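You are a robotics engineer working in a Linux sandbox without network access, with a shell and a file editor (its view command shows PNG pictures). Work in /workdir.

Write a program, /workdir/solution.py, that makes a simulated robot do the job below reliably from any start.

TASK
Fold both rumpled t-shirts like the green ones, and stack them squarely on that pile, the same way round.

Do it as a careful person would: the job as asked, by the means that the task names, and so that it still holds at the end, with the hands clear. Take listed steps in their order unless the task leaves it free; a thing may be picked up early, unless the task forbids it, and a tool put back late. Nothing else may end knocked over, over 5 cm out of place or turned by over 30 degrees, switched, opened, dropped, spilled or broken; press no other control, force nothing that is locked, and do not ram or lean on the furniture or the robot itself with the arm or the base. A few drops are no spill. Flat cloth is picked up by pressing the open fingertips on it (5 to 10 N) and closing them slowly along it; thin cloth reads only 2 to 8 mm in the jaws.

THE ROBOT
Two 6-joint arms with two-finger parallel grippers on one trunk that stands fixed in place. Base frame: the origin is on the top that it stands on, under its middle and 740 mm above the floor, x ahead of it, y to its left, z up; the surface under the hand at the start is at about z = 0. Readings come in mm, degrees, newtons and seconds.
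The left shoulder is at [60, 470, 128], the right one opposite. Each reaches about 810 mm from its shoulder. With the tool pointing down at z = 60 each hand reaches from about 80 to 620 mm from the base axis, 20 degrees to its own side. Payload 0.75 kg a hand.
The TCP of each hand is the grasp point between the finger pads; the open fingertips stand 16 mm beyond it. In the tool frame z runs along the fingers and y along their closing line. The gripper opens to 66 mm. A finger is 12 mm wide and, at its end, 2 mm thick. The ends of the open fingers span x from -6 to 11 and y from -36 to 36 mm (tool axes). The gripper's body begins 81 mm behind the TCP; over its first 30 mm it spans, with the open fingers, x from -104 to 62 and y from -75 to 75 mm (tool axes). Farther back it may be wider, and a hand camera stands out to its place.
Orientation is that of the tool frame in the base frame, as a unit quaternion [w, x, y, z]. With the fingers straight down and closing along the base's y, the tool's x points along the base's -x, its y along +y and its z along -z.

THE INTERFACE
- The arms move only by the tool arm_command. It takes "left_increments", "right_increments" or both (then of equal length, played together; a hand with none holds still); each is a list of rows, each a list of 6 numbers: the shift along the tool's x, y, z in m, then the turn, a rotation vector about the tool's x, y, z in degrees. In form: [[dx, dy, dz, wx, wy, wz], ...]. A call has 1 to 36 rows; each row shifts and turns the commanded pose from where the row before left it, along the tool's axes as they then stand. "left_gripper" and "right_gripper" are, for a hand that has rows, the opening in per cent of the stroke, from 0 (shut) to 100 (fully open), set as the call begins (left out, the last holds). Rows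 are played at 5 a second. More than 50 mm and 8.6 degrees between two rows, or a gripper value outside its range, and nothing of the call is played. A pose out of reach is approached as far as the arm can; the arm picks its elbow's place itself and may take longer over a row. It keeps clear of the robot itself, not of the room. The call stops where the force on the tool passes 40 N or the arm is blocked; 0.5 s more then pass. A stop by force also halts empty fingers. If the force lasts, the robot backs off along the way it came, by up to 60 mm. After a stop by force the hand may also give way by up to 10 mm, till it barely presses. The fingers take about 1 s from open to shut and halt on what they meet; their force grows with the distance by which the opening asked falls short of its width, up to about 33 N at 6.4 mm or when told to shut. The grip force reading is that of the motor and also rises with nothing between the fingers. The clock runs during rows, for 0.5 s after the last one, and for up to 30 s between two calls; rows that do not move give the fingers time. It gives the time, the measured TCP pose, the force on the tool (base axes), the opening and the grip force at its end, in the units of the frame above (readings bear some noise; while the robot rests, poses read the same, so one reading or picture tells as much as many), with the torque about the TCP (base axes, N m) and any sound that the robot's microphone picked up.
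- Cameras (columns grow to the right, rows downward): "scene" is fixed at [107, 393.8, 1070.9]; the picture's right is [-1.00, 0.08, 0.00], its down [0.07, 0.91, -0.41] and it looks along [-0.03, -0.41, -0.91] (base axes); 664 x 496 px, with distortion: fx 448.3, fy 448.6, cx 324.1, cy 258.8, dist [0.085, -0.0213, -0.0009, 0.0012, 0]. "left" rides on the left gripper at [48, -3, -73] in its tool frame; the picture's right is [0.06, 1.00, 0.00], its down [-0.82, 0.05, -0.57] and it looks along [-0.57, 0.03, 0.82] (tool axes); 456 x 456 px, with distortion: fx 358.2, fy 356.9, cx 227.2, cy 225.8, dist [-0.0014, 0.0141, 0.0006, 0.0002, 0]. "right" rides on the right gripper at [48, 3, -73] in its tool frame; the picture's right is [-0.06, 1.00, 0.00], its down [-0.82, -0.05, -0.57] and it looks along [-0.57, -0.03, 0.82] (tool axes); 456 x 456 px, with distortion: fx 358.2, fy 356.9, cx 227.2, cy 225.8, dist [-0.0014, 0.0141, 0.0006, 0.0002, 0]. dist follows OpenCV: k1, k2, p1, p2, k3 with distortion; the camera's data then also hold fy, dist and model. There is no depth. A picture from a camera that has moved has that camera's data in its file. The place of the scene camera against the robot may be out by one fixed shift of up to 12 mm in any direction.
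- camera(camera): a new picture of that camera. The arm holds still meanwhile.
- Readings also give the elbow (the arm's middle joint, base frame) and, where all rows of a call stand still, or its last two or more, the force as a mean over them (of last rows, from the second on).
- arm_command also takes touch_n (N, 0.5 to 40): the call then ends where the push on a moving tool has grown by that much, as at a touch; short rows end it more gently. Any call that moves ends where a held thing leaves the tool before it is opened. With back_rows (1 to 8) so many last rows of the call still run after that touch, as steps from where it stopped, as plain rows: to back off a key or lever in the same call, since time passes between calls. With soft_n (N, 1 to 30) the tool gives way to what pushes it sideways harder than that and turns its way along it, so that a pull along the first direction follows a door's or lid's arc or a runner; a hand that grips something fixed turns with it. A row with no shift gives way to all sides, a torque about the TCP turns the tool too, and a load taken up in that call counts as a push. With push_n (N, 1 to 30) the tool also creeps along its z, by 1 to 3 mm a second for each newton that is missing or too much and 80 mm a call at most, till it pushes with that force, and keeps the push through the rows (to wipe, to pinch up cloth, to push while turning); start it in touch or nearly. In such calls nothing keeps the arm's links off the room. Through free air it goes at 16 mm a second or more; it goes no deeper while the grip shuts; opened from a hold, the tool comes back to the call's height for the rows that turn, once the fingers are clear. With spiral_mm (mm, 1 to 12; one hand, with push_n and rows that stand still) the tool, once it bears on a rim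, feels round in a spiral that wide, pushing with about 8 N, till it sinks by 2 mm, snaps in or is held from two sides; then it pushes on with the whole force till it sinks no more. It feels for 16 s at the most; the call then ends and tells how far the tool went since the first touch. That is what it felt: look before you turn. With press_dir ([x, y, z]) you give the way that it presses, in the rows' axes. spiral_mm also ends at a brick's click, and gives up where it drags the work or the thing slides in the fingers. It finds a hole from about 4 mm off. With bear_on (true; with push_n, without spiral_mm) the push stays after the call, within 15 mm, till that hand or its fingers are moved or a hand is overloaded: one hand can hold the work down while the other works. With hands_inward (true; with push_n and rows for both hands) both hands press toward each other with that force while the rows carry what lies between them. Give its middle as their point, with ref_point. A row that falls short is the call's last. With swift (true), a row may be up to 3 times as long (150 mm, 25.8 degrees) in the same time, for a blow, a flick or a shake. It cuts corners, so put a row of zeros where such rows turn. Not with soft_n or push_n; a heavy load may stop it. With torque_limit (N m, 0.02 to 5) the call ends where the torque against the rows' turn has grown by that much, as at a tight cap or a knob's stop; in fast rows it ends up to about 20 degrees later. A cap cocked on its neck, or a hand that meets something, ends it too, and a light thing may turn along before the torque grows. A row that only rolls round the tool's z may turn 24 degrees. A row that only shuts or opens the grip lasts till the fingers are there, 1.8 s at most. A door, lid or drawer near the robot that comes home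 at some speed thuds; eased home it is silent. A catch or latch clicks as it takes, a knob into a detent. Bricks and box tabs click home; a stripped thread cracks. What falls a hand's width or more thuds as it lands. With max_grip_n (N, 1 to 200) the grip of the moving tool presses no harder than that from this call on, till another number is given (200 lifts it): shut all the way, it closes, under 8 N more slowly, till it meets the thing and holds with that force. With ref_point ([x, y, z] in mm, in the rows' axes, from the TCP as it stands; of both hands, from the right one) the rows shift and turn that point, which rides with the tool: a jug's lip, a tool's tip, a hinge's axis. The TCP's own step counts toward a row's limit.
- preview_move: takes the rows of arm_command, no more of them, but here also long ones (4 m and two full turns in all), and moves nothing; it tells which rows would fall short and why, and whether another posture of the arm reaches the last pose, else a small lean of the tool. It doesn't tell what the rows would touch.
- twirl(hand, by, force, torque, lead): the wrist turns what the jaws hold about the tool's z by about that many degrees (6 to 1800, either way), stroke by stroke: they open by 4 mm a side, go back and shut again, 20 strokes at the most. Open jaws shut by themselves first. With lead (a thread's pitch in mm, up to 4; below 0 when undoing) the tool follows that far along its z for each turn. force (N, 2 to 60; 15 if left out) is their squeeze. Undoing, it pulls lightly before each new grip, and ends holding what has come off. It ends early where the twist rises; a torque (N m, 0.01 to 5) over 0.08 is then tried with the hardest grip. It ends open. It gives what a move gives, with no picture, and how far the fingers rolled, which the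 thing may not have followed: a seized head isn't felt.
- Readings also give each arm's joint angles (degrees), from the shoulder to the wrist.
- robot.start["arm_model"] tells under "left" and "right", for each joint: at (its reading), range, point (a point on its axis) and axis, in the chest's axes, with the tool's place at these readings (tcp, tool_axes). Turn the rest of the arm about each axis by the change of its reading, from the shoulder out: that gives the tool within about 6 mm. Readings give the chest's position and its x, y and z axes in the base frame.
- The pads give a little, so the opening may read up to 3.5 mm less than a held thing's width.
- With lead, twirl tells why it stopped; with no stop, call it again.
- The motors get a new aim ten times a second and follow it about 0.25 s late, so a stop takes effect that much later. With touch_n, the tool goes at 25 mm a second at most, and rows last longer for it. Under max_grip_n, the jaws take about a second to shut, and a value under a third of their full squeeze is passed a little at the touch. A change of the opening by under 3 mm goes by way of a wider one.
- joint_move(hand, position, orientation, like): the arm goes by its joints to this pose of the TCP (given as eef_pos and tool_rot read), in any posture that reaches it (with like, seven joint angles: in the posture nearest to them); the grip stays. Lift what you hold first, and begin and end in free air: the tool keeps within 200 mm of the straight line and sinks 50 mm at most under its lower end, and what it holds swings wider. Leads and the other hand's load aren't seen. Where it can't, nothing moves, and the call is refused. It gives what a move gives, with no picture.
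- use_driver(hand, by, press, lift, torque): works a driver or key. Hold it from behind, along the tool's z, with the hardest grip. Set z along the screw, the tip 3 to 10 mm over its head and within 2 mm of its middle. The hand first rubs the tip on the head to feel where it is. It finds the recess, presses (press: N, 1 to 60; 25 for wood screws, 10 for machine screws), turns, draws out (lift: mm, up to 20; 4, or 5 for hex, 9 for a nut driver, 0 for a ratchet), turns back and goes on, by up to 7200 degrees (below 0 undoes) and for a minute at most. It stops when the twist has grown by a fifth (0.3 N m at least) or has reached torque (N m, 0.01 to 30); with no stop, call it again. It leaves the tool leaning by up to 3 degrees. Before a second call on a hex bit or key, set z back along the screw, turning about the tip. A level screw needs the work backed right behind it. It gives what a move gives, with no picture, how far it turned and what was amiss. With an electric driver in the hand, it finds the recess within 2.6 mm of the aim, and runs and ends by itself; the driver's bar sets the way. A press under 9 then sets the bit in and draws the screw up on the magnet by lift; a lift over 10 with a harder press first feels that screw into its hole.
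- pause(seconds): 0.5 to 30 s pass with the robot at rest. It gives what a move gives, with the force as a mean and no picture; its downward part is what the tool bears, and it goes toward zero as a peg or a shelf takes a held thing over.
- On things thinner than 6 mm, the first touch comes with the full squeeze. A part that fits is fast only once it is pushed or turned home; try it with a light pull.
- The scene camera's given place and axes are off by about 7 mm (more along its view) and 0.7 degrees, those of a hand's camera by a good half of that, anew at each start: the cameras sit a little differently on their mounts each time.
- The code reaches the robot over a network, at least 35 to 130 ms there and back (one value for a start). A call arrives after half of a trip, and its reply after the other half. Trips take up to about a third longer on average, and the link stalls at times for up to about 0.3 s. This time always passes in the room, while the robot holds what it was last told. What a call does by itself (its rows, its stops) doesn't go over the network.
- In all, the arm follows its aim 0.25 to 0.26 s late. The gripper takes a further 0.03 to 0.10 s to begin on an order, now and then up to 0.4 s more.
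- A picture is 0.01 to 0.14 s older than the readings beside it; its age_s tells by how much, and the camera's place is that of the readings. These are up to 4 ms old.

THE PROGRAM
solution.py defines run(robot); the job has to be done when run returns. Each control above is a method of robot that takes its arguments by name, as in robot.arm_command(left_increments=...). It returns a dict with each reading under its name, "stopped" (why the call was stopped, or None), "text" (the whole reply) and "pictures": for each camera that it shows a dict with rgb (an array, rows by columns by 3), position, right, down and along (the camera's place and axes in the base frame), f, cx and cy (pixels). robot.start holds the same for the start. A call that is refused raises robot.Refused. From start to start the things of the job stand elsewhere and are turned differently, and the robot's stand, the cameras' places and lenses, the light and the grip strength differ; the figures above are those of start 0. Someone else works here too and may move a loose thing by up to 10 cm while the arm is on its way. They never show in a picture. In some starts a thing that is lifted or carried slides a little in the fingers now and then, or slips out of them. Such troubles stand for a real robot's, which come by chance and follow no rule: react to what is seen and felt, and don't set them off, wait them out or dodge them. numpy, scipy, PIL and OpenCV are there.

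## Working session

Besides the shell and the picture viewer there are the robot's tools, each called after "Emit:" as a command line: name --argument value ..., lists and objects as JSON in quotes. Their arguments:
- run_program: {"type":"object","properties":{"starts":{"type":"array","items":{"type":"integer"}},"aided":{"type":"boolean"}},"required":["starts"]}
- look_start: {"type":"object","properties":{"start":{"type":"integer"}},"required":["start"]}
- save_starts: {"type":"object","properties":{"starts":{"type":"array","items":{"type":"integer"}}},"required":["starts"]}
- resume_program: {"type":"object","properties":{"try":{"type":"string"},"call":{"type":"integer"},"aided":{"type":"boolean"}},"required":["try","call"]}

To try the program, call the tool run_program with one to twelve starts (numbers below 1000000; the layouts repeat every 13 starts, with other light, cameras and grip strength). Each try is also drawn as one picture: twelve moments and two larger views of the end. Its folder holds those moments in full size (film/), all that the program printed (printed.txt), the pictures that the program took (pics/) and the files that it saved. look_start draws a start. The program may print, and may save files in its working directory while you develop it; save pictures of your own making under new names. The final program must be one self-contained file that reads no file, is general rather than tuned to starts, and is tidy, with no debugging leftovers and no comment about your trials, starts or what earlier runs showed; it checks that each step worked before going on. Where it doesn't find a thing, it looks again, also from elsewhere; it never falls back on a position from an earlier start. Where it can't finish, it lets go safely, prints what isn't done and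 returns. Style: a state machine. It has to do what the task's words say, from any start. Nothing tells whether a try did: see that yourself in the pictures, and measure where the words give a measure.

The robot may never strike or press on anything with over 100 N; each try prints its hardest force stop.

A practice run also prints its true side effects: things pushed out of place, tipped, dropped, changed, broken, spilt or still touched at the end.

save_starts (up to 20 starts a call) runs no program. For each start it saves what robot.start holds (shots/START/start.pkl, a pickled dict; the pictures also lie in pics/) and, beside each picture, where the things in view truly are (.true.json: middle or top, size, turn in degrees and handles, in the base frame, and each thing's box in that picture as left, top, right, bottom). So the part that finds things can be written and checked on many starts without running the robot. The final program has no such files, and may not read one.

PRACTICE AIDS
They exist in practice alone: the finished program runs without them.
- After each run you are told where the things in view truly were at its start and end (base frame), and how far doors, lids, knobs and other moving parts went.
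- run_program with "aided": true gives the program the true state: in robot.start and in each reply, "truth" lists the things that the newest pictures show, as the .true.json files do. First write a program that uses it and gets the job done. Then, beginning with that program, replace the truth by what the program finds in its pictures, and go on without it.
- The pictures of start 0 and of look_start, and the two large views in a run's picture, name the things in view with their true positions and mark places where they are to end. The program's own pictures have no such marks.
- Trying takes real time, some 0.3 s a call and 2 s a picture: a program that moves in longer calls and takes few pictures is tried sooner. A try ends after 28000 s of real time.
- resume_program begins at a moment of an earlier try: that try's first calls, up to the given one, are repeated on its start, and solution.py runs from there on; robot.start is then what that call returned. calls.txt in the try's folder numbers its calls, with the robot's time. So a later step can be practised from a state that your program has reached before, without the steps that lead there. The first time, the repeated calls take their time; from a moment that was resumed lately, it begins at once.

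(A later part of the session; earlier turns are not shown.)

```bash
cd /workdir; cat src/a_head.py src/b_arms.py
```

```text
import itertools

import cv2
import numpy as np
from scipy import ndimage, optimize
from scipy.spatial.transform import Rotation

HANDS = ("left", "right")
OTHER = {"left": "right", "right": "left"}
SIDE = {"left": 1.0, "right": -1.0}


def unit(v):
    v = np.asarray(v, float)
    return v / max(np.linalg.norm(v), 1e-9)


def norm(v):
    return float(np.linalg.norm(v))


def heading(v):
    return float(np.degrees(np.arctan2(v[1], v[0])))


def towards(degrees):
    return np.array([np.cos(np.radians(degrees)), np.sin(np.radians(degrees))])


def wrap(degrees, period=360.0):
    return (degrees + period / 2) % period - period / 2


def across(v):
    """The vector turned a quarter turn to the left."""
    return np.array([-v[1], v[0]], float)


def turned(points, degrees):
    c, s = towards(degrees)
    return np.asarray(points, float) @ np.array([[c, s], [-s, c]])


# ---------------------------------------------------------------- the arms
# A pose is [x, y, z, yaw, lean, sway] in mm and degrees, and x, y, z is the
# point between the fingertips. Upright, the fingers point down, the hand camera
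# looks toward the heading yaw, and the jaws close across that heading. Lean
# tips the fingers away from the arm's shoulder, sway tips them to its left.

UPPER_ARM, FOREARM, HAND_LENGTH = 306.0, 300.0, 216.0
FINGERTIPS = np.array([2.0, 0.0, 16.0])
STROKE, MARGIN = 66.0, 16.0
HAND_BALLS = np.array([[0, 0, -15, 22], [0, 0, -55, 35], [0, 55, -112, 26], [0, -55, -112, 26], [-82, 0, -115, 28],
                       [-45, 0, -115, 35], [45, 0, -100, 30], [0, 0, -125, 50], [0, 0, -175, 45]], float)


class Blocked(Exception):
    """A move did not get to its end."""


def pose(xy, z, yaw, lean=0.0, sway=0.0):
    return np.array([xy[0], xy[1], z, yaw, lean, sway], float)


def tipping(lean, sway, bearing):
    x, y = turned([lean, sway], bearing)
    return Rotation.from_rotvec([y, -x, 0.0], degrees=True).as_matrix()


class Arms:
    """Keeps the commanded poses and turns way points into rows."""

    def __init__(self, robot):
        self.robot = robot
        self.reading = robot.start
        chest = np.array(robot.start["chest position"])
        self.shoulder = {h: chest + robot.start["arm_model"][h]["point"][1] for h in HANDS}
        self.aim = {h: self.measured(h) for h in HANDS}
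        self.sent = dict(self.aim)

    def axes(self, hand):
        w, x, y, z = self.reading[hand + "_tool_rot"]
        return Rotation.from_quat([x, y, z, w]).as_matrix()

    def tips(self, hand):
        return self.reading[hand + "_eef_pos"] + self.axes(hand) @ FINGERTIPS

    def opening(self, hand):
        return self.reading[hand + "_opening"]

    def bearing(self, hand, xy):
        return heading(np.asarray(xy[:2]) - self.shoulder[hand][:2])

    def radius(self, hand, xy):
        return norm(np.asarray(xy[:2]) - self.shoulder[hand][:2])

    def tool_axes(self, hand, p):
        spin = Rotation.from_euler("z", p[3], degrees=True).as_matrix()
        return tipping(p[4], p[5], self.bearing(hand, p)) @ spin @ np.diag([-1.0, 1.0, -1.0])

    def measured(self, hand):
        tips, axes = self.tips(hand), self.axes(hand)
        bearing = self.bearing(hand, tips)
        lean, sway = turned(unit(axes[:2, 2]), -bearing) * np.degrees(np.arccos(np.clip(-axes[2, 2], -1, 1)))
        yaw = heading(-(tipping(lean, sway, bearing).T @ axes)[:, 0])
        by_joints = bearing + SIDE[hand] * self.reading[hand + "_joint angles"][6]
        return pose(tips, tips[2], by_joints + wrap(yaw - by_joints), lean, sway)

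    def lag(self, hand):
        """How far the soft joints have left the hand short of its commanded pose."""
        most = np.array([15.0, 15.0, 10.0, 5.0, 5.0, 5.0])
        return np.clip(self.sent[hand] - self.measured(hand), -most, most)

    def links(self, hand, p, leans):
        """For the pose with each of these leans: the fingers' direction, and the wrist and elbow from the shoulder."""
        tilt = np.radians(turned(np.c_[leans, np.full(len(leans), p[5])], self.bearing(hand, p)))
        angle = np.linalg.norm(tilt, axis=1)
        fingers = np.c_[tilt * np.sinc(angle / np.pi)[:, None], -np.cos(angle)]
        wrist = p[:3] - HAND_LENGTH * fingers - self.shoulder[hand]
        span = np.linalg.norm(wrist, axis=1)
        radius = np.linalg.norm(wrist[:, :2], axis=1)
        bend = np.arccos(np.clip((UPPER_ARM ** 2 + span ** 2 - FOREARM ** 2) / (2 * UPPER_ARM * span), -1, 1))
        pitch = np.arctan2(radius, wrist[:, 2]) - bend
        return fingers, wrist, UPPER_ARM * np.c_[wrist[:, :2] * (np.sin(pitch) / radius)[:, None], np.cos(pitch)]

    def strain(self, hand, p, leans):
        """How far (mm or degrees) the pose, with each of these leans, is beyond what the arm does with ease."""
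        fingers, wrist, elbow = self.links(hand, p, leans)
        out = wrist[:, :2] / np.linalg.norm(wrist[:, :2], axis=1)[:, None]
        wrist_bend = np.degrees(np.arccos(np.clip(((wrist - elbow) * fingers).sum(1) / FOREARM, -1, 1)))
        # The back of the upper arm stays over the table, since walls may stand beyond it.
        behind = np.maximum(25 - 0.96 * (elbow[:, :2] * out).sum(1) + 0.19 * elbow[:, 2], 0)
        beside = behind * np.abs(out[:, 1]) + 55 * np.abs(out[:, 0])
        ahead = wrist[:, :2] @ towards(self.bearing(hand, p))
        span = np.linalg.norm(wrist, axis=1)
        return np.max([span - 580, 150 - ahead, wrist_bend - 118, behind - 200, beside - 105, 0 * span], axis=0)

    def forearm_roll(self, hand, p):
        fingers, wrist, elbow = (v[0] for v in self.links(hand, p, [p[4]]))
        left = np.r_[across(unit(wrist[:2])), 0.0]
        return abs(heading([fingers @ np.cross(left, unit(wrist - elbow)), fingers @ left]))

    def balls(self, hand, p):
        """The arm in this pose as a row of balls: x, y, z and radius."""
        _, wrist, elbow = (v[0] for v in self.links(hand, p, [p[4]]))
        arm = self.shoulder[hand] + np.vstack([np.linspace(wrist, elbow, 7), np.linspace(elbow, np.zeros(3), 7)])
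        return np.vstack([np.c_[p[:3] + HAND_BALLS[:, :3] @ self.tool_axes(hand, p).T, HAND_BALLS[:, 3]],
                          np.c_[arm, np.full(len(arm), 42.0)]])

    def clearance(self, poses):
        """The least gap between the arms in these poses, and between them and the trunk."""
        balls = [self.balls(hand, p) for hand, p in poses.items()]
        gaps = [np.min(np.linalg.norm(b[:, :2], axis=1) - b[:, 3] - np.where(b[:, 2] < 50, 52, 22)) for b in balls]
        if len(balls) == 2:
            a, b = balls
            gaps.append(np.min(np.linalg.norm(a[:, None, :3] - b[:, :3], axis=2) - a[:, None, 3] - b[:, 3]) - 12)
        return min(gaps)

    def tipped(self, hand, xy, z, yaw, tilt):
        """The pose in which the fingers are tipped toward the direction of tilt, by as many degrees as it is long."""
        return pose(xy, z, yaw, *turned(tilt, -self.bearing(hand, xy)))

    def tilt(self, hand):
        return turned(self.aim[hand][4:], self.bearing(hand, self.aim[hand]))

    def postures(self, hand, xy, closing, care, slant=0.0, twists=(-100, 100)):
        """Poses at the table, best first, each with what speaks against it.

        The jaws should close along the heading closing; care tells how much that matters.
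        The line from one fingertip to the other rises toward that heading by slant degrees.
        """
        bearing = self.bearing(hand, xy)
        found = []
        for twist in [0.0, *(wrap(closing + 90 - bearing) + np.arange(-360, 361, 15))]:
            awry = wrap(bearing + twist + 90 - closing, 180.0)
            for pitch in range(-40, 61, 10) if twists[0] <= twist <= twists[1] else ():
                tilt = pitch * towards(bearing + twist) + slant * towards(closing + awry)
                p = self.tipped(hand, xy, 22.0, bearing + twist, tilt)
                if self.strain(hand, p, [p[4]])[0] == 0 and (abs(p[5]) < 1 or self.forearm_roll(hand, p) < 50):
                    found.append((care * awry ** 2 + pitch ** 2 + 0.05 * twist ** 2, p))
        return sorted((f for f in found if self.clearance({hand: f[1]}) > MARGIN), key=lambda f: f[0])

    def best_postures(self, options):
        """Of each hand's postures, those that go best together, with their cost; None if none do."""
        for choice in sorted(itertools.product(*options.values()), key=lambda c: sum(f[0] for f in c))[:3000]:
            poses = {hand: f[1] for hand, f in zip(options, choice)}
            if self.clearance({**self.sent, **poses}) > MARGIN:
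                return poses, sum(f[0] for f in choice)
        return None, np.inf

    def within_reach(self, hand, p):
        """The pose, with its lean changed as little as it takes for the arm to get there."""
        leans = p[4] + np.arange(-120.0, 120.5, 0.5)
        leans = leans[(leans > -50) & (leans < 115)]
        best = np.argmin(self.strain(hand, p, leans) * 100 + np.abs(leans - p[4]))
        return np.r_[p[:4], leans[best], p[5]]

    def between(self, hand, a, b, share, swing):
        p = a + (b - a) * share
        if swing:
            radius = self.radius(hand, a) * (1 - share) + self.radius(hand, b) * share
            bearing = self.bearing(hand, a) * (1 - share) + self.bearing(hand, b) * share
            p[:2] = self.shoulder[hand][:2] + radius * towards(bearing)
        return self.within_reach(hand, p)

    def plan(self, ways, speed, swing):
        """Poses, one a row, that take the hands through their way points in step."""
        rows = {h: [] for h in ways}
        start = dict(self.aim)
        shares = np.linspace(0, 1, 13)
        for ends in zip(*ways.values()):
            ends = dict(zip(ways, ends))
            cost = np.full(len(shares) - 1, 1e-6)
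            for h in ways:
                steps = np.diff([self.between(h, start[h], ends[h], s, swing) for s in shares], axis=0)
                cost = np.max([cost, np.linalg.norm(steps[:, :3], axis=1) / (speed / 5),
                               np.linalg.norm(steps[:, 3:], axis=1) / max(7.5, speed / 32)], axis=0)
            total = np.r_[0, np.cumsum(cost)]
            count = max(1, int(np.ceil(total[-1] - 0.02)))
            for share in np.interp(np.linspace(0, total[-1], count + 1)[1:], total, shares):
                for h in ways:
                    rows[h].append(self.between(h, start[h], ends[h], share, swing))
            start.update(ends)
        return rows

    def increments(self, rows, most_shift, most_turn):
        """Rows for arm_command; a step that is too long for one row is split."""
        out = {h: [] for h in rows}
        last = dict(self.sent)
        for poses in zip(*rows.values()):
            steps = {}
            for h, p in zip(rows, poses):
                old, new = self.tool_axes(h, last[h]), self.tool_axes(h, p)
                steps[h] = (old, p[:3] - last[h][:3] - (new - old) @ FINGERTIPS,
                            Rotation.from_matrix(old.T @ new).as_rotvec(degrees=True))
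                last[h] = p
            parts = 1 + int(max(max(norm(s) / most_shift, norm(t) / most_turn) for _, s, t in steps.values()))
            for h, (axes, shift, turn) in steps.items():
                for _ in range(parts):
                    out[h].append(np.r_[axes.T @ shift / 1000 / parts, turn / parts].tolist())
                    axes = axes @ Rotation.from_rotvec(turn / parts, degrees=True).as_matrix()
        return out

    def move(self, ways, speed=230.0, swing=False, jaws=None, wait=0, **options):
        """Takes each hand through its way point or list of them; jaws gives openings in mm.

        Tells whether a touch that was asked for ended the move, and raises Blocked if anything else did.
        """
        ways = {h: np.atleast_2d(w).astype(float) for h, w in ways.items()}
        poses = self.plan(ways, speed, swing)
        scale = 3 if options.get("swift") else 1
        rows = self.increments(poses, 49.8 * scale, 8.55 * scale)
        before = dict(self.sent)
        for h in ways:
            rows[h] += [[0.0] * 6] * wait
            self.aim[h], self.sent[h] = ways[h][-1], poses[h][-1]
            if jaws and h in jaws:
                options[h + "_gripper"] = float(np.clip(100 * jaws[h] / STROKE, 0, 100))
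        for first in range(0, len(next(iter(rows.values()))), 36):
            part = {h + "_increments": r[first:first + 36] for h, r in rows.items()}
            self.reading = self.robot.arm_command(**part, **options)
            why = self.reading["stopped"]
            if why and "as was asked" in why:
                for h in ways:
                    self.aim[h] = self.sent[h] = self.nearest_on_way(h, [before[h]] + poses[h])
                return True
            if why or "out of reach" in self.reading["text"]:
                for h in ways:
                    self.aim[h] = self.sent[h] = self.measured(h)
                raise Blocked(why or "a pose was out of reach")
        return False

    def nearest_on_way(self, hand, way):
        dense = np.concatenate([np.linspace(a, b, 30) for a, b in zip(way, way[1:])])
        return dense[np.argmin(np.linalg.norm(dense[:, :3] - self.tips(hand), axis=1))]

    def stay(self, hands, **options):
        return self.move({h: self.aim[h] for h in hands}, **options)

    def shifted(self, hand, xy=(0.0, 0.0), z=0.0, tilt=(0.0, 0.0)):
        return self.aim[hand] + np.r_[xy[:2], z, 0.0, turned(tilt, -self.bearing(hand, self.aim[hand]))]

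    def at_height(self, hand, z):
        return self.shifted(hand, z=z - self.aim[hand][2])
```

```bash
cd /workdir; cat src/c_vision.py src/d_shape.py
```

```text
# ---------------------------------------------------------------- the cameras
# Pictures are laid onto a map of the table: rows run along x, columns along y.

CELL = 2.0
MAP_CORNER = np.array([-260.0, -720.0])
MAP_XY = MAP_CORNER + CELL * np.moveaxis(np.mgrid[:440, :670], 0, -1)
PRINT_HUE, PILE_HUE = -49.0, -128.0


def cell_of(xy):
    return np.clip(np.round((np.asarray(xy) - MAP_CORNER) / CELL).astype(int), 0, np.array(MAP_XY.shape[:2]) - 1)


def read_map(values, xy):
    cells = cell_of(xy)
    return values[cells[..., 0], cells[..., 1]]


def disc(radius):
    size = 2 * int(round(radius / CELL)) + 1
    return cv2.getStructuringElement(cv2.MORPH_ELLIPSE, (size, size))


def morph(mask, operation, radius):
    return cv2.morphologyEx(mask.astype(np.uint8), operation, disc(radius)) > 0


def area(mask):
    return float(mask.sum()) * CELL ** 2


def blobs(mask, least_area):
    """The connected parts of a map, largest first."""
    _, labels, stats, _ = cv2.connectedComponentsWithStats(mask.astype(np.uint8))
    order = 1 + np.argsort(-stats[1:, cv2.CC_STAT_AREA])
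    return [labels == k for k in order if stats[k, cv2.CC_STAT_AREA] * CELL ** 2 >= least_area]


def outline(mask):
    contours, _ = cv2.findContours(mask.astype(np.uint8), cv2.RETR_EXTERNAL, cv2.CHAIN_APPROX_NONE)
    return MAP_CORNER + CELL * max(contours, key=cv2.contourArea)[:, 0, ::-1]


class View:
    """A picture, with its colours told against the grey of the table."""

    def __init__(self, picture, shift=0.0):
        self.picture = picture
        self.position = np.array(picture["position"], float) + shift
        self.axes = np.array([picture["right"], picture["down"], picture["along"]], float)
        self.focal = np.array([picture["f"], picture.get("fy", picture["f"])])
        self.centre = np.array([picture["cx"], picture["cy"]])
        self.rgb = cv2.GaussianBlur(np.asarray(picture["rgb"], np.float32), (0, 0), 0.7)
        logs = np.log(self.rgb + 4)
        self.chroma = logs[..., [0, 2]] - logs[..., [1]]
        self.light = self.rgb.max(axis=2)
        plain = (np.linalg.norm(self.chroma, axis=2) < 0.22) & (self.light > 60)
        if plain.sum() > 500:
            plain &= self.light >= np.percentile(self.light[plain], 60)
            self.chroma -= np.median(self.chroma[plain], axis=0)
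            self.light /= np.median(self.light[plain])
        else:
            self.light /= np.percentile(self.light, 95)

    def pixels(self, points):
        x, y, z = np.moveaxis((points - self.position) @ self.axes.T, -1, 0)
        x, y = x / np.maximum(z, 1e-3), y / np.maximum(z, 1e-3)
        k1, k2, p1, p2, k3 = self.picture.get("dist", np.zeros(5))
        x, y = np.clip(x, -1.3, 1.3), np.clip(y, -1.1, 1.1)
        r2 = x * x + y * y
        gain = 1 + r2 * (k1 + r2 * (k2 + r2 * k3))
        bent = np.stack([x * gain + 2 * p1 * x * y + p2 * (r2 + 2 * x * x),
                         y * gain + 2 * p2 * x * y + p1 * (r2 + 2 * y * y)], axis=-1)
        return bent * self.focal + self.centre

    def mapped(self, image, z):
        uv = self.pixels(np.dstack([MAP_XY, np.full(MAP_XY.shape[:2], z)])).astype(np.float32)
        return cv2.remap(np.asarray(image, np.float32), uv[..., 0], uv[..., 1], cv2.INTER_LINEAR)

    def coloured(self, hue, least, spread=22.0):
        along, aside = self.chroma @ towards(hue), np.abs(self.chroma @ towards(hue + 90))
        return (along > least) & (aside < along * np.tan(np.radians(spread))) & (self.light > 0.17)

    def sight(self, colour, z):
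        """Maps, at the height z, of the cloth of this colour, of its print, and of what is surely not that cloth."""
        orange = self.coloured(PRINT_HUE, 0.5, 15.0)
        cloth = self.coloured(heading(colour), 0.45 * norm(colour))
        free = ~cloth & (self.light > 0.4)
        cloth, orange, free = np.moveaxis(self.mapped(np.dstack([cloth, orange, free]), z) > 0.5, -1, 0)
        parts = blobs(morph(cloth, cv2.MORPH_OPEN, 2), 300)
        parts = [part for part in parts if morph(part, cv2.MORPH_ERODE, 6).any()]
        cloth = np.any(parts, axis=0) if parts else np.zeros_like(cloth)
        near = morph(cloth, cv2.MORPH_DILATE, 6)
        printed = np.zeros_like(cloth)
        for spot in blobs(orange, 40):
            if (spot & near).any():
                printed |= spot
        cloth |= morph(cloth | printed, cv2.MORPH_CLOSE, 14) & morph(printed, cv2.MORPH_DILATE, 30)
        return Sight(ndimage.binary_fill_holes(cloth), printed, free)


class Sight:
    """Where a shirt shows on the map of the table."""

    def __init__(self, cloth, printed, free):
        self.cloth, self.printed, self.free = cloth, printed, free & ~cloth
        self.signed = self.cloth.astype(np.float32) - self.free

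    def main_part(self):
        cloth = (blobs(self.cloth, 0) or [self.cloth])[0]
        return Sight(cloth, self.printed & cloth, self.free)

    def hidden_share(self):
        """How much of the outline may be the edge of something in the way, or of the picture."""
        if area(self.cloth) < 3000:
            return 1.0
        unknown = morph(~self.cloth & ~self.free, cv2.MORPH_OPEN, 8)
        return float(np.mean(read_map(morph(unknown, cv2.MORPH_DILATE, 6), outline(self.cloth))))

    def differs_from(self, other):
        changed = (self.cloth & other.free) | (other.cloth & self.free)
        return area(morph(changed, cv2.MORPH_OPEN, 6)) > 1500


def mount_error(arms, hand, picture):
    """Where the hand's camera truly sits against its given place (tool axes), from the open fingertips that it sees."""
    view, axes = View(picture), arms.axes(hand)
    half = arms.opening(hand) / 2 + 0.2
    corners = arms.tips(hand) + np.array([[6.0, -half, 0.0], [6.0, half, 0.0]]) @ axes.T
    seen = []
    for (u, v), inward in zip(view.pixels(corners).astype(int) - 45, (1, -1)):
        window = view.light[v:v + 91, u:u + 91]
        dark, bright = np.percentile(window, [5, 70])
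        rows, columns = np.nonzero(blobs(window < dark + 0.3 * (bright - dark), 0)[0])
        best = np.argmax(0.6 * inward * columns - rows)
        seen.append([u + columns[best], v + rows[best]])

    def misfit(error):
        return np.r_[(view.pixels(corners - axes @ error) - seen).ravel() / 2.0, error / 3.0]

    return optimize.least_squares(misfit, np.zeros(3)).x


def match(near, far, spot, guess, leeway):
    """The shift that takes the sight from afar onto the one from near by, round a spot of the near one.

    Also gives the share of that neighbourhood in which the two then agree.
    """
    size, slack = 40, 30
    row, column = (np.asarray(spot) - MAP_CORNER) / CELL
    centre = (np.asarray(spot) - guess - MAP_CORNER) / CELL
    wide = cv2.getRectSubPix(far.signed, (2 * (size + slack) + 1,) * 2, (float(centre[1]), float(centre[0])))
    steps = CELL * np.moveaxis(np.mgrid[-slack:slack + 1, -slack:slack + 1], 0, -1)
    weight = np.exp(-0.5 * ((CELL * np.mgrid[-size:size + 1, -size:size + 1]) ** 2).sum(0) / 40.0 ** 2)
    results = []
    for turn in (-6.0, -3.0, 0.0, 3.0, 6.0):
        warp = cv2.getRotationMatrix2D((float(column), float(row)), turn, 1.0)
        warp[:, 2] += [size - column, size - row]
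        patch = (cv2.warpAffine(near.signed, warp, weight.shape) * weight).astype(np.float32)
        agree = cv2.matchTemplate(wide, patch, cv2.TM_CCORR) / max(np.abs(patch).sum(), 1.0)
        score = agree - 0.01 * (steps ** 2).sum(-1) / leeway ** 2 - 0.0002 * turn ** 2
        best = np.unravel_index(np.argmax(score), score.shape)
        results.append((score[best], guess - steps[best], (1 + agree[best]) / 2))
    return max(results, key=lambda r: r[0])[1:]


class Eyes:
    """Takes pictures, and learns how far each arm's readings lie from the scene camera's map."""

    def __init__(self, robot, arms):
        self.robot, self.arms = robot, arms
        self.mount = {h: mount_error(arms, h, robot.start["pictures"][h]) for h in HANDS}
        self.offsets = []

    def view(self, camera):
        picture = self.robot.camera(camera=camera)["pictures"][camera]
        return View(picture, self.arms.axes(camera) @ self.mount[camera] if camera in HANDS else 0.0)

    def offset(self, hand, xy):
        """What to add to a place on the map to get this arm there, and how unsure that is."""
        def likeness(a, b):
            near = np.exp(-0.5 * norm(a[1] - b[1]) ** 2 / 500.0 ** 2)
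            return near * (15.0 ** 2 + (a[0] == b[0]) * 10.0 ** 2)

        query = (hand, np.asarray(xy[:2], float))
        if not self.offsets:
            return np.zeros(2), np.sqrt(likeness(query, query))
        among = np.array([[likeness(a, b) for b in self.offsets] for a in self.offsets])
        toward = np.array([likeness(query, a) for a in self.offsets])
        weights = np.linalg.solve(among + np.diag([a[3] ** 2 for a in self.offsets]), toward)
        return weights @ [a[2] for a in self.offsets], np.sqrt(likeness(query, query) - weights @ toward)

    def for_arm(self, hand, xy):
        return np.asarray(xy[:2], float) + self.offset(hand, xy)[0]

    def for_map(self, hand, xy):
        return np.asarray(xy[:2], float) - self.offset(hand, xy)[0]

    def learn(self, hand, xy, offset, doubt):
        self.offsets.append((hand, np.array(xy[:2], float), np.array(offset, float), doubt))


def find_colours(view):
    """The colours of the rumpled shirts: large, strongly coloured patches that are not the green pile."""
    strong = (np.linalg.norm(view.chroma, axis=2) > 0.3) & (view.light > 0.4)
    strong &= ~view.coloured(PILE_HUE, 0.1) & ~view.coloured(PRINT_HUE, 0.1, 19.0)
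    chroma = view.mapped(view.chroma, 20.0)
    patches = blobs(morph(view.mapped(strong, 20.0) > 0.5, cv2.MORPH_OPEN, 8), 3000)
    colours = []
    for patch in patches:
        colour = np.median(chroma[patch], axis=0)
        if all(abs(wrap(heading(colour) - heading(c))) > 25 for c in colours):
            colours.append(colour)
    return colours


def corners_of(sight, size=30.0):
    """Tips of the outline that point into free table: (place, inward direction, share of cloth round it)."""
    if not sight.cloth.any():
        return []
    kernel = disc(size).astype(np.float32) / disc(size).sum()
    line = outline(sight.cloth)
    share = 1 - read_map(cv2.filter2D(sight.free.astype(np.float32), -1, kernel), line)
    share = ndimage.gaussian_filter1d(share, 1.5, mode="wrap")
    points = MAP_XY[sight.cloth]
    found = []
    for k in np.nonzero((share == ndimage.minimum_filter1d(share, 21, mode="wrap")) & (share < 0.45))[0]:
        round_it = points[np.linalg.norm(points - line[k], axis=1) < 1.3 * size]
        found.append((line[k], unit(round_it.mean(axis=0) - line[k]), float(share[k])))
    return found



# ---------------------------------------------------------------- the shape of a t-shirt
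# The pattern has x from the hem to the neck and y to the side, in mm.

HEM, ARMPIT, CUFF_LOW, CUFF_TOP = (0, 144), (232, 144), (226, 188), (306, 230)
SHOULDER, NECK, NAPE, CHEST = (349, 126), (385, 50), (373, 0), (268, 0)
PRINT_RADIUS = 40.0
HALF_PATTERN = np.array([HEM, ARMPIT, CUFF_LOW, CUFF_TOP, SHOULDER, NECK], float)
PATTERN = np.vstack([HALF_PATTERN, NAPE, HALF_PATTERN[::-1] * [1, -1]])
COARSE = 3


def both_sides(point):
    return np.array([point, point], float) * [[1, 1], [1, -1]]


def evenly(polygon, step):
    closed = np.vstack([polygon, polygon[:1]])
    along = np.r_[0, np.cumsum(np.linalg.norm(np.diff(closed, axis=0), axis=1))]
    at = np.linspace(0, along[-1], int(along[-1] / step), endpoint=False)
    return np.c_[np.interp(at, along, closed[:, 0]), np.interp(at, along, closed[:, 1])]


def filled(polygons, shape=MAP_XY.shape[:2], corner=MAP_CORNER, cell=CELL):
    mask = np.zeros(shape, np.uint8)
    for polygon in polygons:
        cv2.fillPoly(mask, [np.round((polygon - corner)[:, ::-1] / cell * 16).astype(np.int32)], 1, shift=4)
    return mask > 0


class Lie:
    """How a shirt lies: the pattern, doubled over along one line.

    The values are the line's middle and heading on the table, the same in the pattern,
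    and the share of its extent that the cloth keeps on either side of the line and along it.
    """

    RIM = evenly(PATTERN, 12.0)

    def __init__(self, values, score=0.0):
        self.values, self.score = np.array(values, float), score

    def from_line(self, points):
        return turned(np.asarray(points) - self.values[3:5], -self.values[5])

    def on_table(self, local):
        depth = np.abs(local[..., 1]) * np.where(local[..., 1] > 0, *self.values[6:8])
        kept = 1 - (1 - self.values[8]) * np.exp(-depth / 200)
        return self.values[:2] + turned(np.stack([local[..., 0] * kept, depth], axis=-1), self.values[2])

    def place(self, points):
        return self.on_table(self.from_line(points))

    def parts(self):
        local = self.from_line(self.RIM)
        return [self.on_table(local[side]) for side in (local[:, 1] > 0, local[:, 1] <= 0) if side.sum() > 2]


def climb(score, values, steps):
    """Raises the score by changing one value at a time."""
    best = score(values)
    for scale in (1.0, 0.5, 0.25):
        for _ in range(6):
            before = best
            for step in np.vstack([np.diag(steps), -np.diag(steps)]) * scale:
                trial = score(values + step)
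                if trial > best:
                    values, best = values + step, trial
            if best < before + 0.001:
                break
    return values, best


def find_lies(sight):
    """The ways of lying that explain the outline and the print best, the best first."""
    line = outline(sight.cloth)
    low, high = cell_of(line.min(axis=0) - 160), cell_of(line.max(axis=0) + 160)
    window = (slice(low[0], high[0], COARSE), slice(low[1], high[1], COARSE))
    cloth = sight.cloth[window]
    # Tips of cloth and notches between them tell the most.
    share = ndimage.gaussian_filter(cloth.astype(float), 25 / (COARSE * CELL))
    gain = np.where(cloth, 1 + 12 * (1 - share) ** 3, -(0.8 + 12 * share ** 3) * np.where(sight.free[window], 1, 0.3))
    gain /= gain[cloth].sum()
    printed = MAP_XY[sight.printed][::8]
    usual = np.array([0.93, 0.93, 0.88])

    def score(values):
        lie = Lie(values)
        total = gain[filled(lie.parts(), cloth.shape, MAP_XY[low[0], low[1]], COARSE * CELL)].sum()
        if len(printed):
            beyond = np.linalg.norm(printed - lie.place(CHEST), axis=1) - PRINT_RADIUS
            total -= min(0.2, np.mean(np.maximum(beyond, 0) ** 2) / 110.0 ** 2)
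        return total - 0.5 * np.sum((values[6:] - usual) ** 2) - 2 * np.sum(np.maximum(values[6:] - 1, 0))

    hull = cv2.approxPolyDP(cv2.convexHull(line.astype(np.float32)), 20, True)[:, 0]
    guesses = []
    for a, b in sorted(zip(hull, np.roll(hull, -1, axis=0)), key=lambda edge: -norm(edge[1] - edge[0]))[:2]:
        for angle in range(0, 181, 10):
            local = turned(Lie.RIM, -angle)
            options = []
            for level in np.arange(local[:, 1].min() + 3, local[:, 1].max() + 10, 20.0):
                cut = local[np.abs(local[:, 1] - level) < 16, 0]
                middle = turned([(cut.min() + cut.max()) / 2, level], angle)
                options.append(np.r_[(a + b) / 2, heading(b - a), middle, angle, usual])
            guesses.append(max(options, key=score))
    steps = [14, 14, 4, 14, 14, 5, 0.07, 0.07, 0.05]
    lies = [Lie(*climb(score, values, steps)) for values in sorted(guesses, key=score, reverse=True)[:24]]
    return sorted(lies, key=lambda lie: -lie.score)


class Frame:
    """Axes on the table."""

    def __init__(self, origin, angle):
        self.origin, self.angle = np.asarray(origin, float), wrap(angle)
        self.ahead, self.aside = towards(angle), towards(angle + 90)

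    def place(self, points):
        return self.origin + turned(points, self.angle)

    def local(self, points):
        return turned(np.asarray(points) - self.origin, -self.angle)


def fit_open(sight):
    """The frame in which the pattern lies best on the cloth, and the share by which the two overlap."""
    cloth = sight.cloth
    beyond = CELL * (ndimage.distance_transform_edt(~cloth) - ndimage.distance_transform_edt(cloth))
    weights = np.where(np.abs(Lie.RIM[:, 1]) > HEM[1] + 5, 0.3, 1.0)

    def misfit(values):
        cells = (Frame(values[:2], values[2]).place(Lie.RIM * values[3:]) - MAP_CORNER) / CELL
        return np.r_[weights * ndimage.map_coordinates(beyond, cells.T, order=1, mode="nearest"), 100 * (values[3:] - 1)]

    fits = []
    for angle in range(0, 360, 45):
        start = np.r_[MAP_XY[cloth].mean(axis=0) - 0.52 * NECK[0] * towards(angle), angle, 1, 1]
        values = optimize.least_squares(misfit, start, loss="soft_l1", f_scale=8, x_scale=[1, 1, 0.3, 0.005, 0.005],
                                        bounds=([-np.inf] * 3 + [0.85, 0.85], [np.inf] * 3 + [1.1, 1.1])).x
        frame = Frame(values[:2], values[2])
        pattern = filled([frame.place(PATTERN)])
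        fits.append((frame, area(pattern & cloth) / area(pattern | cloth)))
    return max(fits, key=lambda fit: fit[1])


def side_frame(sight, frame, side):
    """The frame of an open shirt, made exact by the seam on one side and the hem next to it."""
    line = frame.local(outline(sight.cloth))
    seam = line[(np.abs(line[:, 0] - 115) < 85) & (side * line[:, 1] > 60)]
    frame = Frame(frame.origin, frame.angle + np.degrees(np.polyfit(*seam.T, 1)[0]))
    line = frame.local(outline(sight.cloth))
    seam = np.median(line[(np.abs(line[:, 0] - 115) < 85) & (side * line[:, 1] > 60), 1])
    hem = np.median(line[(line[:, 0] < 80) & (np.abs(line[:, 1] - seam + side * 45) < 30), 0])
    return Frame(frame.place((hem, seam - side * HEM[1])), frame.angle)


class Block:
    """The rectangle that a folded shirt fills, with its length along about the given heading."""

    def __init__(self, mask, angle):
        line = outline(mask)

        def beyond(values):
            return np.max(np.abs(Frame(values[:2], values[2]).local(line)) - values[3:] / 2, axis=1)

        angle += wrap(cv2.minAreaRect(line.astype(np.float32))[2] - angle, 90.0)
        start = np.r_[MAP_XY[mask].mean(axis=0), angle, np.ptp(turned(line, -angle), axis=0) - 10]
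        values = optimize.least_squares(beyond, start, loss="soft_l1", f_scale=3).x
        self.frame = Frame(values[:2], values[2])
        self.size = values[3:] + CELL
        self.sticks_out = float(beyond(values).max())
        self.full = area(mask & filled([self.corners()])) / np.prod(self.size)

    def corners(self):
        return self.frame.place(np.array([[1, 1], [-1, 1], [-1, -1], [1, -1]]) * self.size / 2)


def edge_near(sight, xy, size=40.0):
    """The point of the outline that is nearest to a place, and the direction from there into the cloth."""
    line = outline(sight.cloth)
    point = line[np.argmin(np.linalg.norm(line - xy, axis=1))]
    points = MAP_XY[sight.cloth]
    return point, unit(points[np.linalg.norm(points - point, axis=1) < size].mean(axis=0) - point)
```

```bash
cd /workdir; cat src/e_hands.py
```

```text
# ---------------------------------------------------------------- handling cloth

TRAVEL_HEIGHT = 125.0
PINCH_GAP, PINCH_PUSH = 34.0, 6.0


class Setback(Exception):
    """A step did not work, so the shirt has to be looked at anew."""


class Grip:
    """Where the open jaws come down, and the heading along which they close.

    With slant, the finger toward that heading stands higher. With follow, that finger keeps its place as they close.
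    """

    def __init__(self, centre, closing, gap=PINCH_GAP, slant=0.0, follow=False):
        self.centre, self.closing, self.gap, self.slant = np.asarray(centre, float), closing, gap, slant
        ahead, self.raised = gap / 2 * towards(slant)
        self.shift = follow * ahead * towards(closing)


def edge_grip(edge, inward, bite, gap=PINCH_GAP, slant=0.0, follow=False):
    """A grip with one finger outside an edge and the other that far inside it."""
    return Grip(edge + (bite - gap / 2 * towards(slant)[0]) * inward, heading(inward), gap, slant, follow)


class Hands:
    """Looks for cloth, pinches it up, carries it and lets it go. Places are on the map unless they are poses."""

    def __init__(self, robot):
        self.arms = Arms(robot)
        self.eyes = Eyes(robot, self.arms)
        self.camera = np.array(robot.start["pictures"]["scene"]["position"], float)
        self.offset = {h: np.zeros(2) for h in HANDS}
        self.floor = {h: 0.0 for h in HANDS}

    def rest(self, hand, watched, choice=0):
        """A pose beside the work in which the arm does not hide the watched places from the scene camera."""
        arms = self.arms
        rays = np.c_[watched, np.zeros(len(watched))] - self.camera
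        rays /= np.linalg.norm(rays, axis=1)[:, None]
        ranked = []
        for inward in (0, -20, 25, 50, 70):
            bearing = -SIDE[hand] * inward
            p = pose(arms.shoulder[hand][:2] + 320 * towards(bearing), 260 if inward < 0 else 200, bearing)
            if p[1] < 500:
                balls = arms.balls(hand, p)
                gaps = np.linalg.norm(np.cross((balls[:, :3] - self.camera)[:, None], rays), axis=2) - balls[:, 3:]
                ranked.append((np.mean(gaps.min(axis=0) < 15) + abs(inward) / 1000, p))
        return sorted(ranked, key=lambda r: r[0])[choice % len(ranked)][1]

    def park(self, watched, hands=HANDS, choice=0):
        arms = self.arms
        ways = {h: [arms.at_height(h, max(TRAVEL_HEIGHT, arms.aim[h][2])), self.rest(h, watched, choice)] for h in hands}
        if any(norm(way[-1] - arms.aim[h]) > 1 for h, way in ways.items()):
            arms.move(ways, swing=True, speed=420, swift=True)

    def holds(self, hand):
        return 0.8 < self.arms.opening(hand) < 25

    def carry(self, ways, holding=None, **options):
        """A move after which the hands must still hold their cloth."""
        touched = self.arms.move(ways, **options)
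        for hand in ways if holding is None else holding:
            if not self.holds(hand):
                raise Setback(f"the cloth slipped from the {hand} hand")
        return touched

    def held_at(self, hand):
        return self.arms.tips(hand)[:2] - self.offset[hand]

    def postures(self, grips, care, **limits):
        """The poses for these grips, and their cost."""
        arms = self.arms
        return arms.best_postures({h: arms.postures(h, self.eyes.for_arm(h, g.centre), g.closing, care, g.slant, **limits)
                                   for h, g in grips.items()})

    def locate(self, hand, sight, colour, z):
        """Finds, with the hand's camera, how far its readings lie from the map here."""
        tips = self.arms.tips(hand)[:2]
        guess, doubt = self.eyes.offset(hand, tips)
        offset, agreement = match(self.eyes.view(hand).sight(colour, z), sight, tips, guess, doubt + 6)
        log('match', hand, tips, 'guess', guess, 'got', offset, agreement)
        if agreement > 0.88 and norm(offset - guess) < 3 * doubt + 15:
            self.eyes.learn(hand, tips, offset, 5.0)
            return offset
        return guess

    def touch_down(self, grips, sight, colour, care=1.0, thickness=4.0, hover=32.0, push=PINCH_PUSH, **limits):
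        """Sets the open fingertips on the cloth at each grip, led by the hands' cameras."""
        arms = self.arms
        poses, _ = self.postures(grips, care, **limits)
        if not poses:
            raise Setback("the hands cannot get at the cloth")
        log('pinch', {h: np.round(p).tolist() for h, p in poses.items()}, arms.clearance(poses))
        ways = {}
        for h, p in poses.items():
            heights = [TRAVEL_HEIGHT] + [hover + grips[h].raised + up for up in (45, 15, 0)]
            ways[h] = [arms.at_height(h, max(TRAVEL_HEIGHT, arms.aim[h][2]))] + [pose(p, z, *p[3:]) for z in heights]
        arms.move(ways, swing=True, speed=380, swift=True, jaws={h: g.gap for h, g in grips.items()})
        if self.eyes.view("scene").sight(colour, thickness).differs_from(sight):
            log('MOVED?')
        for h in grips:
            self.offset[h] = self.locate(h, sight, colour, thickness)
        for h, grip in grips.items():
            step = grip.centre - self.held_at(h)
            low = max(thickness - grip.raised, grip.raised) + 8
            ways[h] = [arms.shifted(h, step, down) + np.r_[0, 0, 0, arms.lag(h)[3:]] for down in (-5, low - arms.tips(h)[2])]
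        arms.move(ways, speed=120)
        misses = {h: g.centre - self.held_at(h) for h, g in grips.items()}
        self.press({h: arms.shifted(h, np.clip(miss, -6, 6)) for h, miss in misses.items()}, push, wait=3 + int(thickness / 4))
        for h in grips:
            log('contact', h, 'miss', grips[h].centre - self.held_at(h), 'z', arms.tips(h)[2] - grips[h].raised, 'slant', np.degrees(arms.axes(h)[:2, 2] @ towards(grips[h].closing)), 'rematch', match(self.eyes.view(h).sight(colour, arms.tips(h)[2] + 2), sight, arms.tips(h)[:2], self.offset[h], 10.0)[0] - self.offset[h])

    def press(self, ways, push, **options):
        """A move in which the hands also creep along their fingers till they push with this force."""
        arms = self.arms
        arms.move(ways, push_n=push, **options)
        for h in ways:
            fingers = arms.axes(h)[:, 2]
            crept = np.r_[fingers * (fingers @ (arms.tips(h) - arms.sent[h][:3]) + 1.5), 0, 0, 0]
            arms.sent[h], arms.aim[h] = arms.sent[h] + crept, arms.aim[h] + crept

    def pinch(self, grips, sight, colour, rock=0.0, **how):
        """Presses the open fingertips on the cloth at each grip and closes them along it."""
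        arms = self.arms
        self.touch_down(grips, sight, colour, **how)
        steps = 3 if P.get('peek') and any(g.shift.any() for g in grips.values()) else 1
        for left in range(steps)[::-1]:
            ways = {h: arms.shifted(h, g.shift / steps, -1.5 / steps, rock / steps * towards(g.closing)) for h, g in grips.items()}
            arms.move(ways, speed=20, wait=0 if left else 3, jaws={h: g.gap * left / steps for h, g in grips.items()})
            if left and P.get('peek'): peek(self, *grips)
        for h, grip in grips.items():
            self.floor[h] = arms.tips(h)[2]
            log('pinched', h, 'miss', grip.centre + grip.shift - self.held_at(h), arms.tips(h)[2], arms.opening(h))
        if P.get('peek'): peek(self, *grips)
        for h in grips:
            if not self.holds(h):
                raise Setback(f"the {h} hand caught no cloth")

    def settle(self, hands):
        """Makes up for what the soft joints have left of the last move."""
        arms = self.arms
        if max(norm(arms.lag(h)[:3]) for h in hands) > 3:
            log('settle', {h: arms.lag(h).round().tolist() for h in hands})
            wanted = {h: arms.aim[h][:3] for h in hands}
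            self.carry({h: arms.aim[h] + arms.lag(h) for h in hands})
            log('settled', {h: (wanted[h] - arms.tips(h)).round().tolist() for h in hands})

    def arc(self, start, end, rise=0.72):
        """Way points that turn the held cloth over like a page, from one pose to another."""
        height = rise * norm(end[:2] - start[:2]) / 2
        return [start + (end - start) * share + [0, 0, height * lift, 0, 0, 0]
                for share, lift in ((0.04, 0.3), (0.15, 0.65), (0.35, 1), (0.65, 1), (0.87, 0.55), (1, 0))]

    def let_go(self, retreats, gap=16.0):
        """Opens the jaws and draws each hand off low in its direction, which brushes the pinched edge flat."""
        arms = self.arms
        steps = ((0, 0), (0, 0), (0, 0), (0.25, 0), (0.5, 0), (0.75, 0), (1, 2), (1, 25), (1, 65))
        arms.move({h: [arms.shifted(h, share * way, up) for share, up in steps] for h, way in retreats.items()},
                  jaws={h: gap for h in retreats})
```

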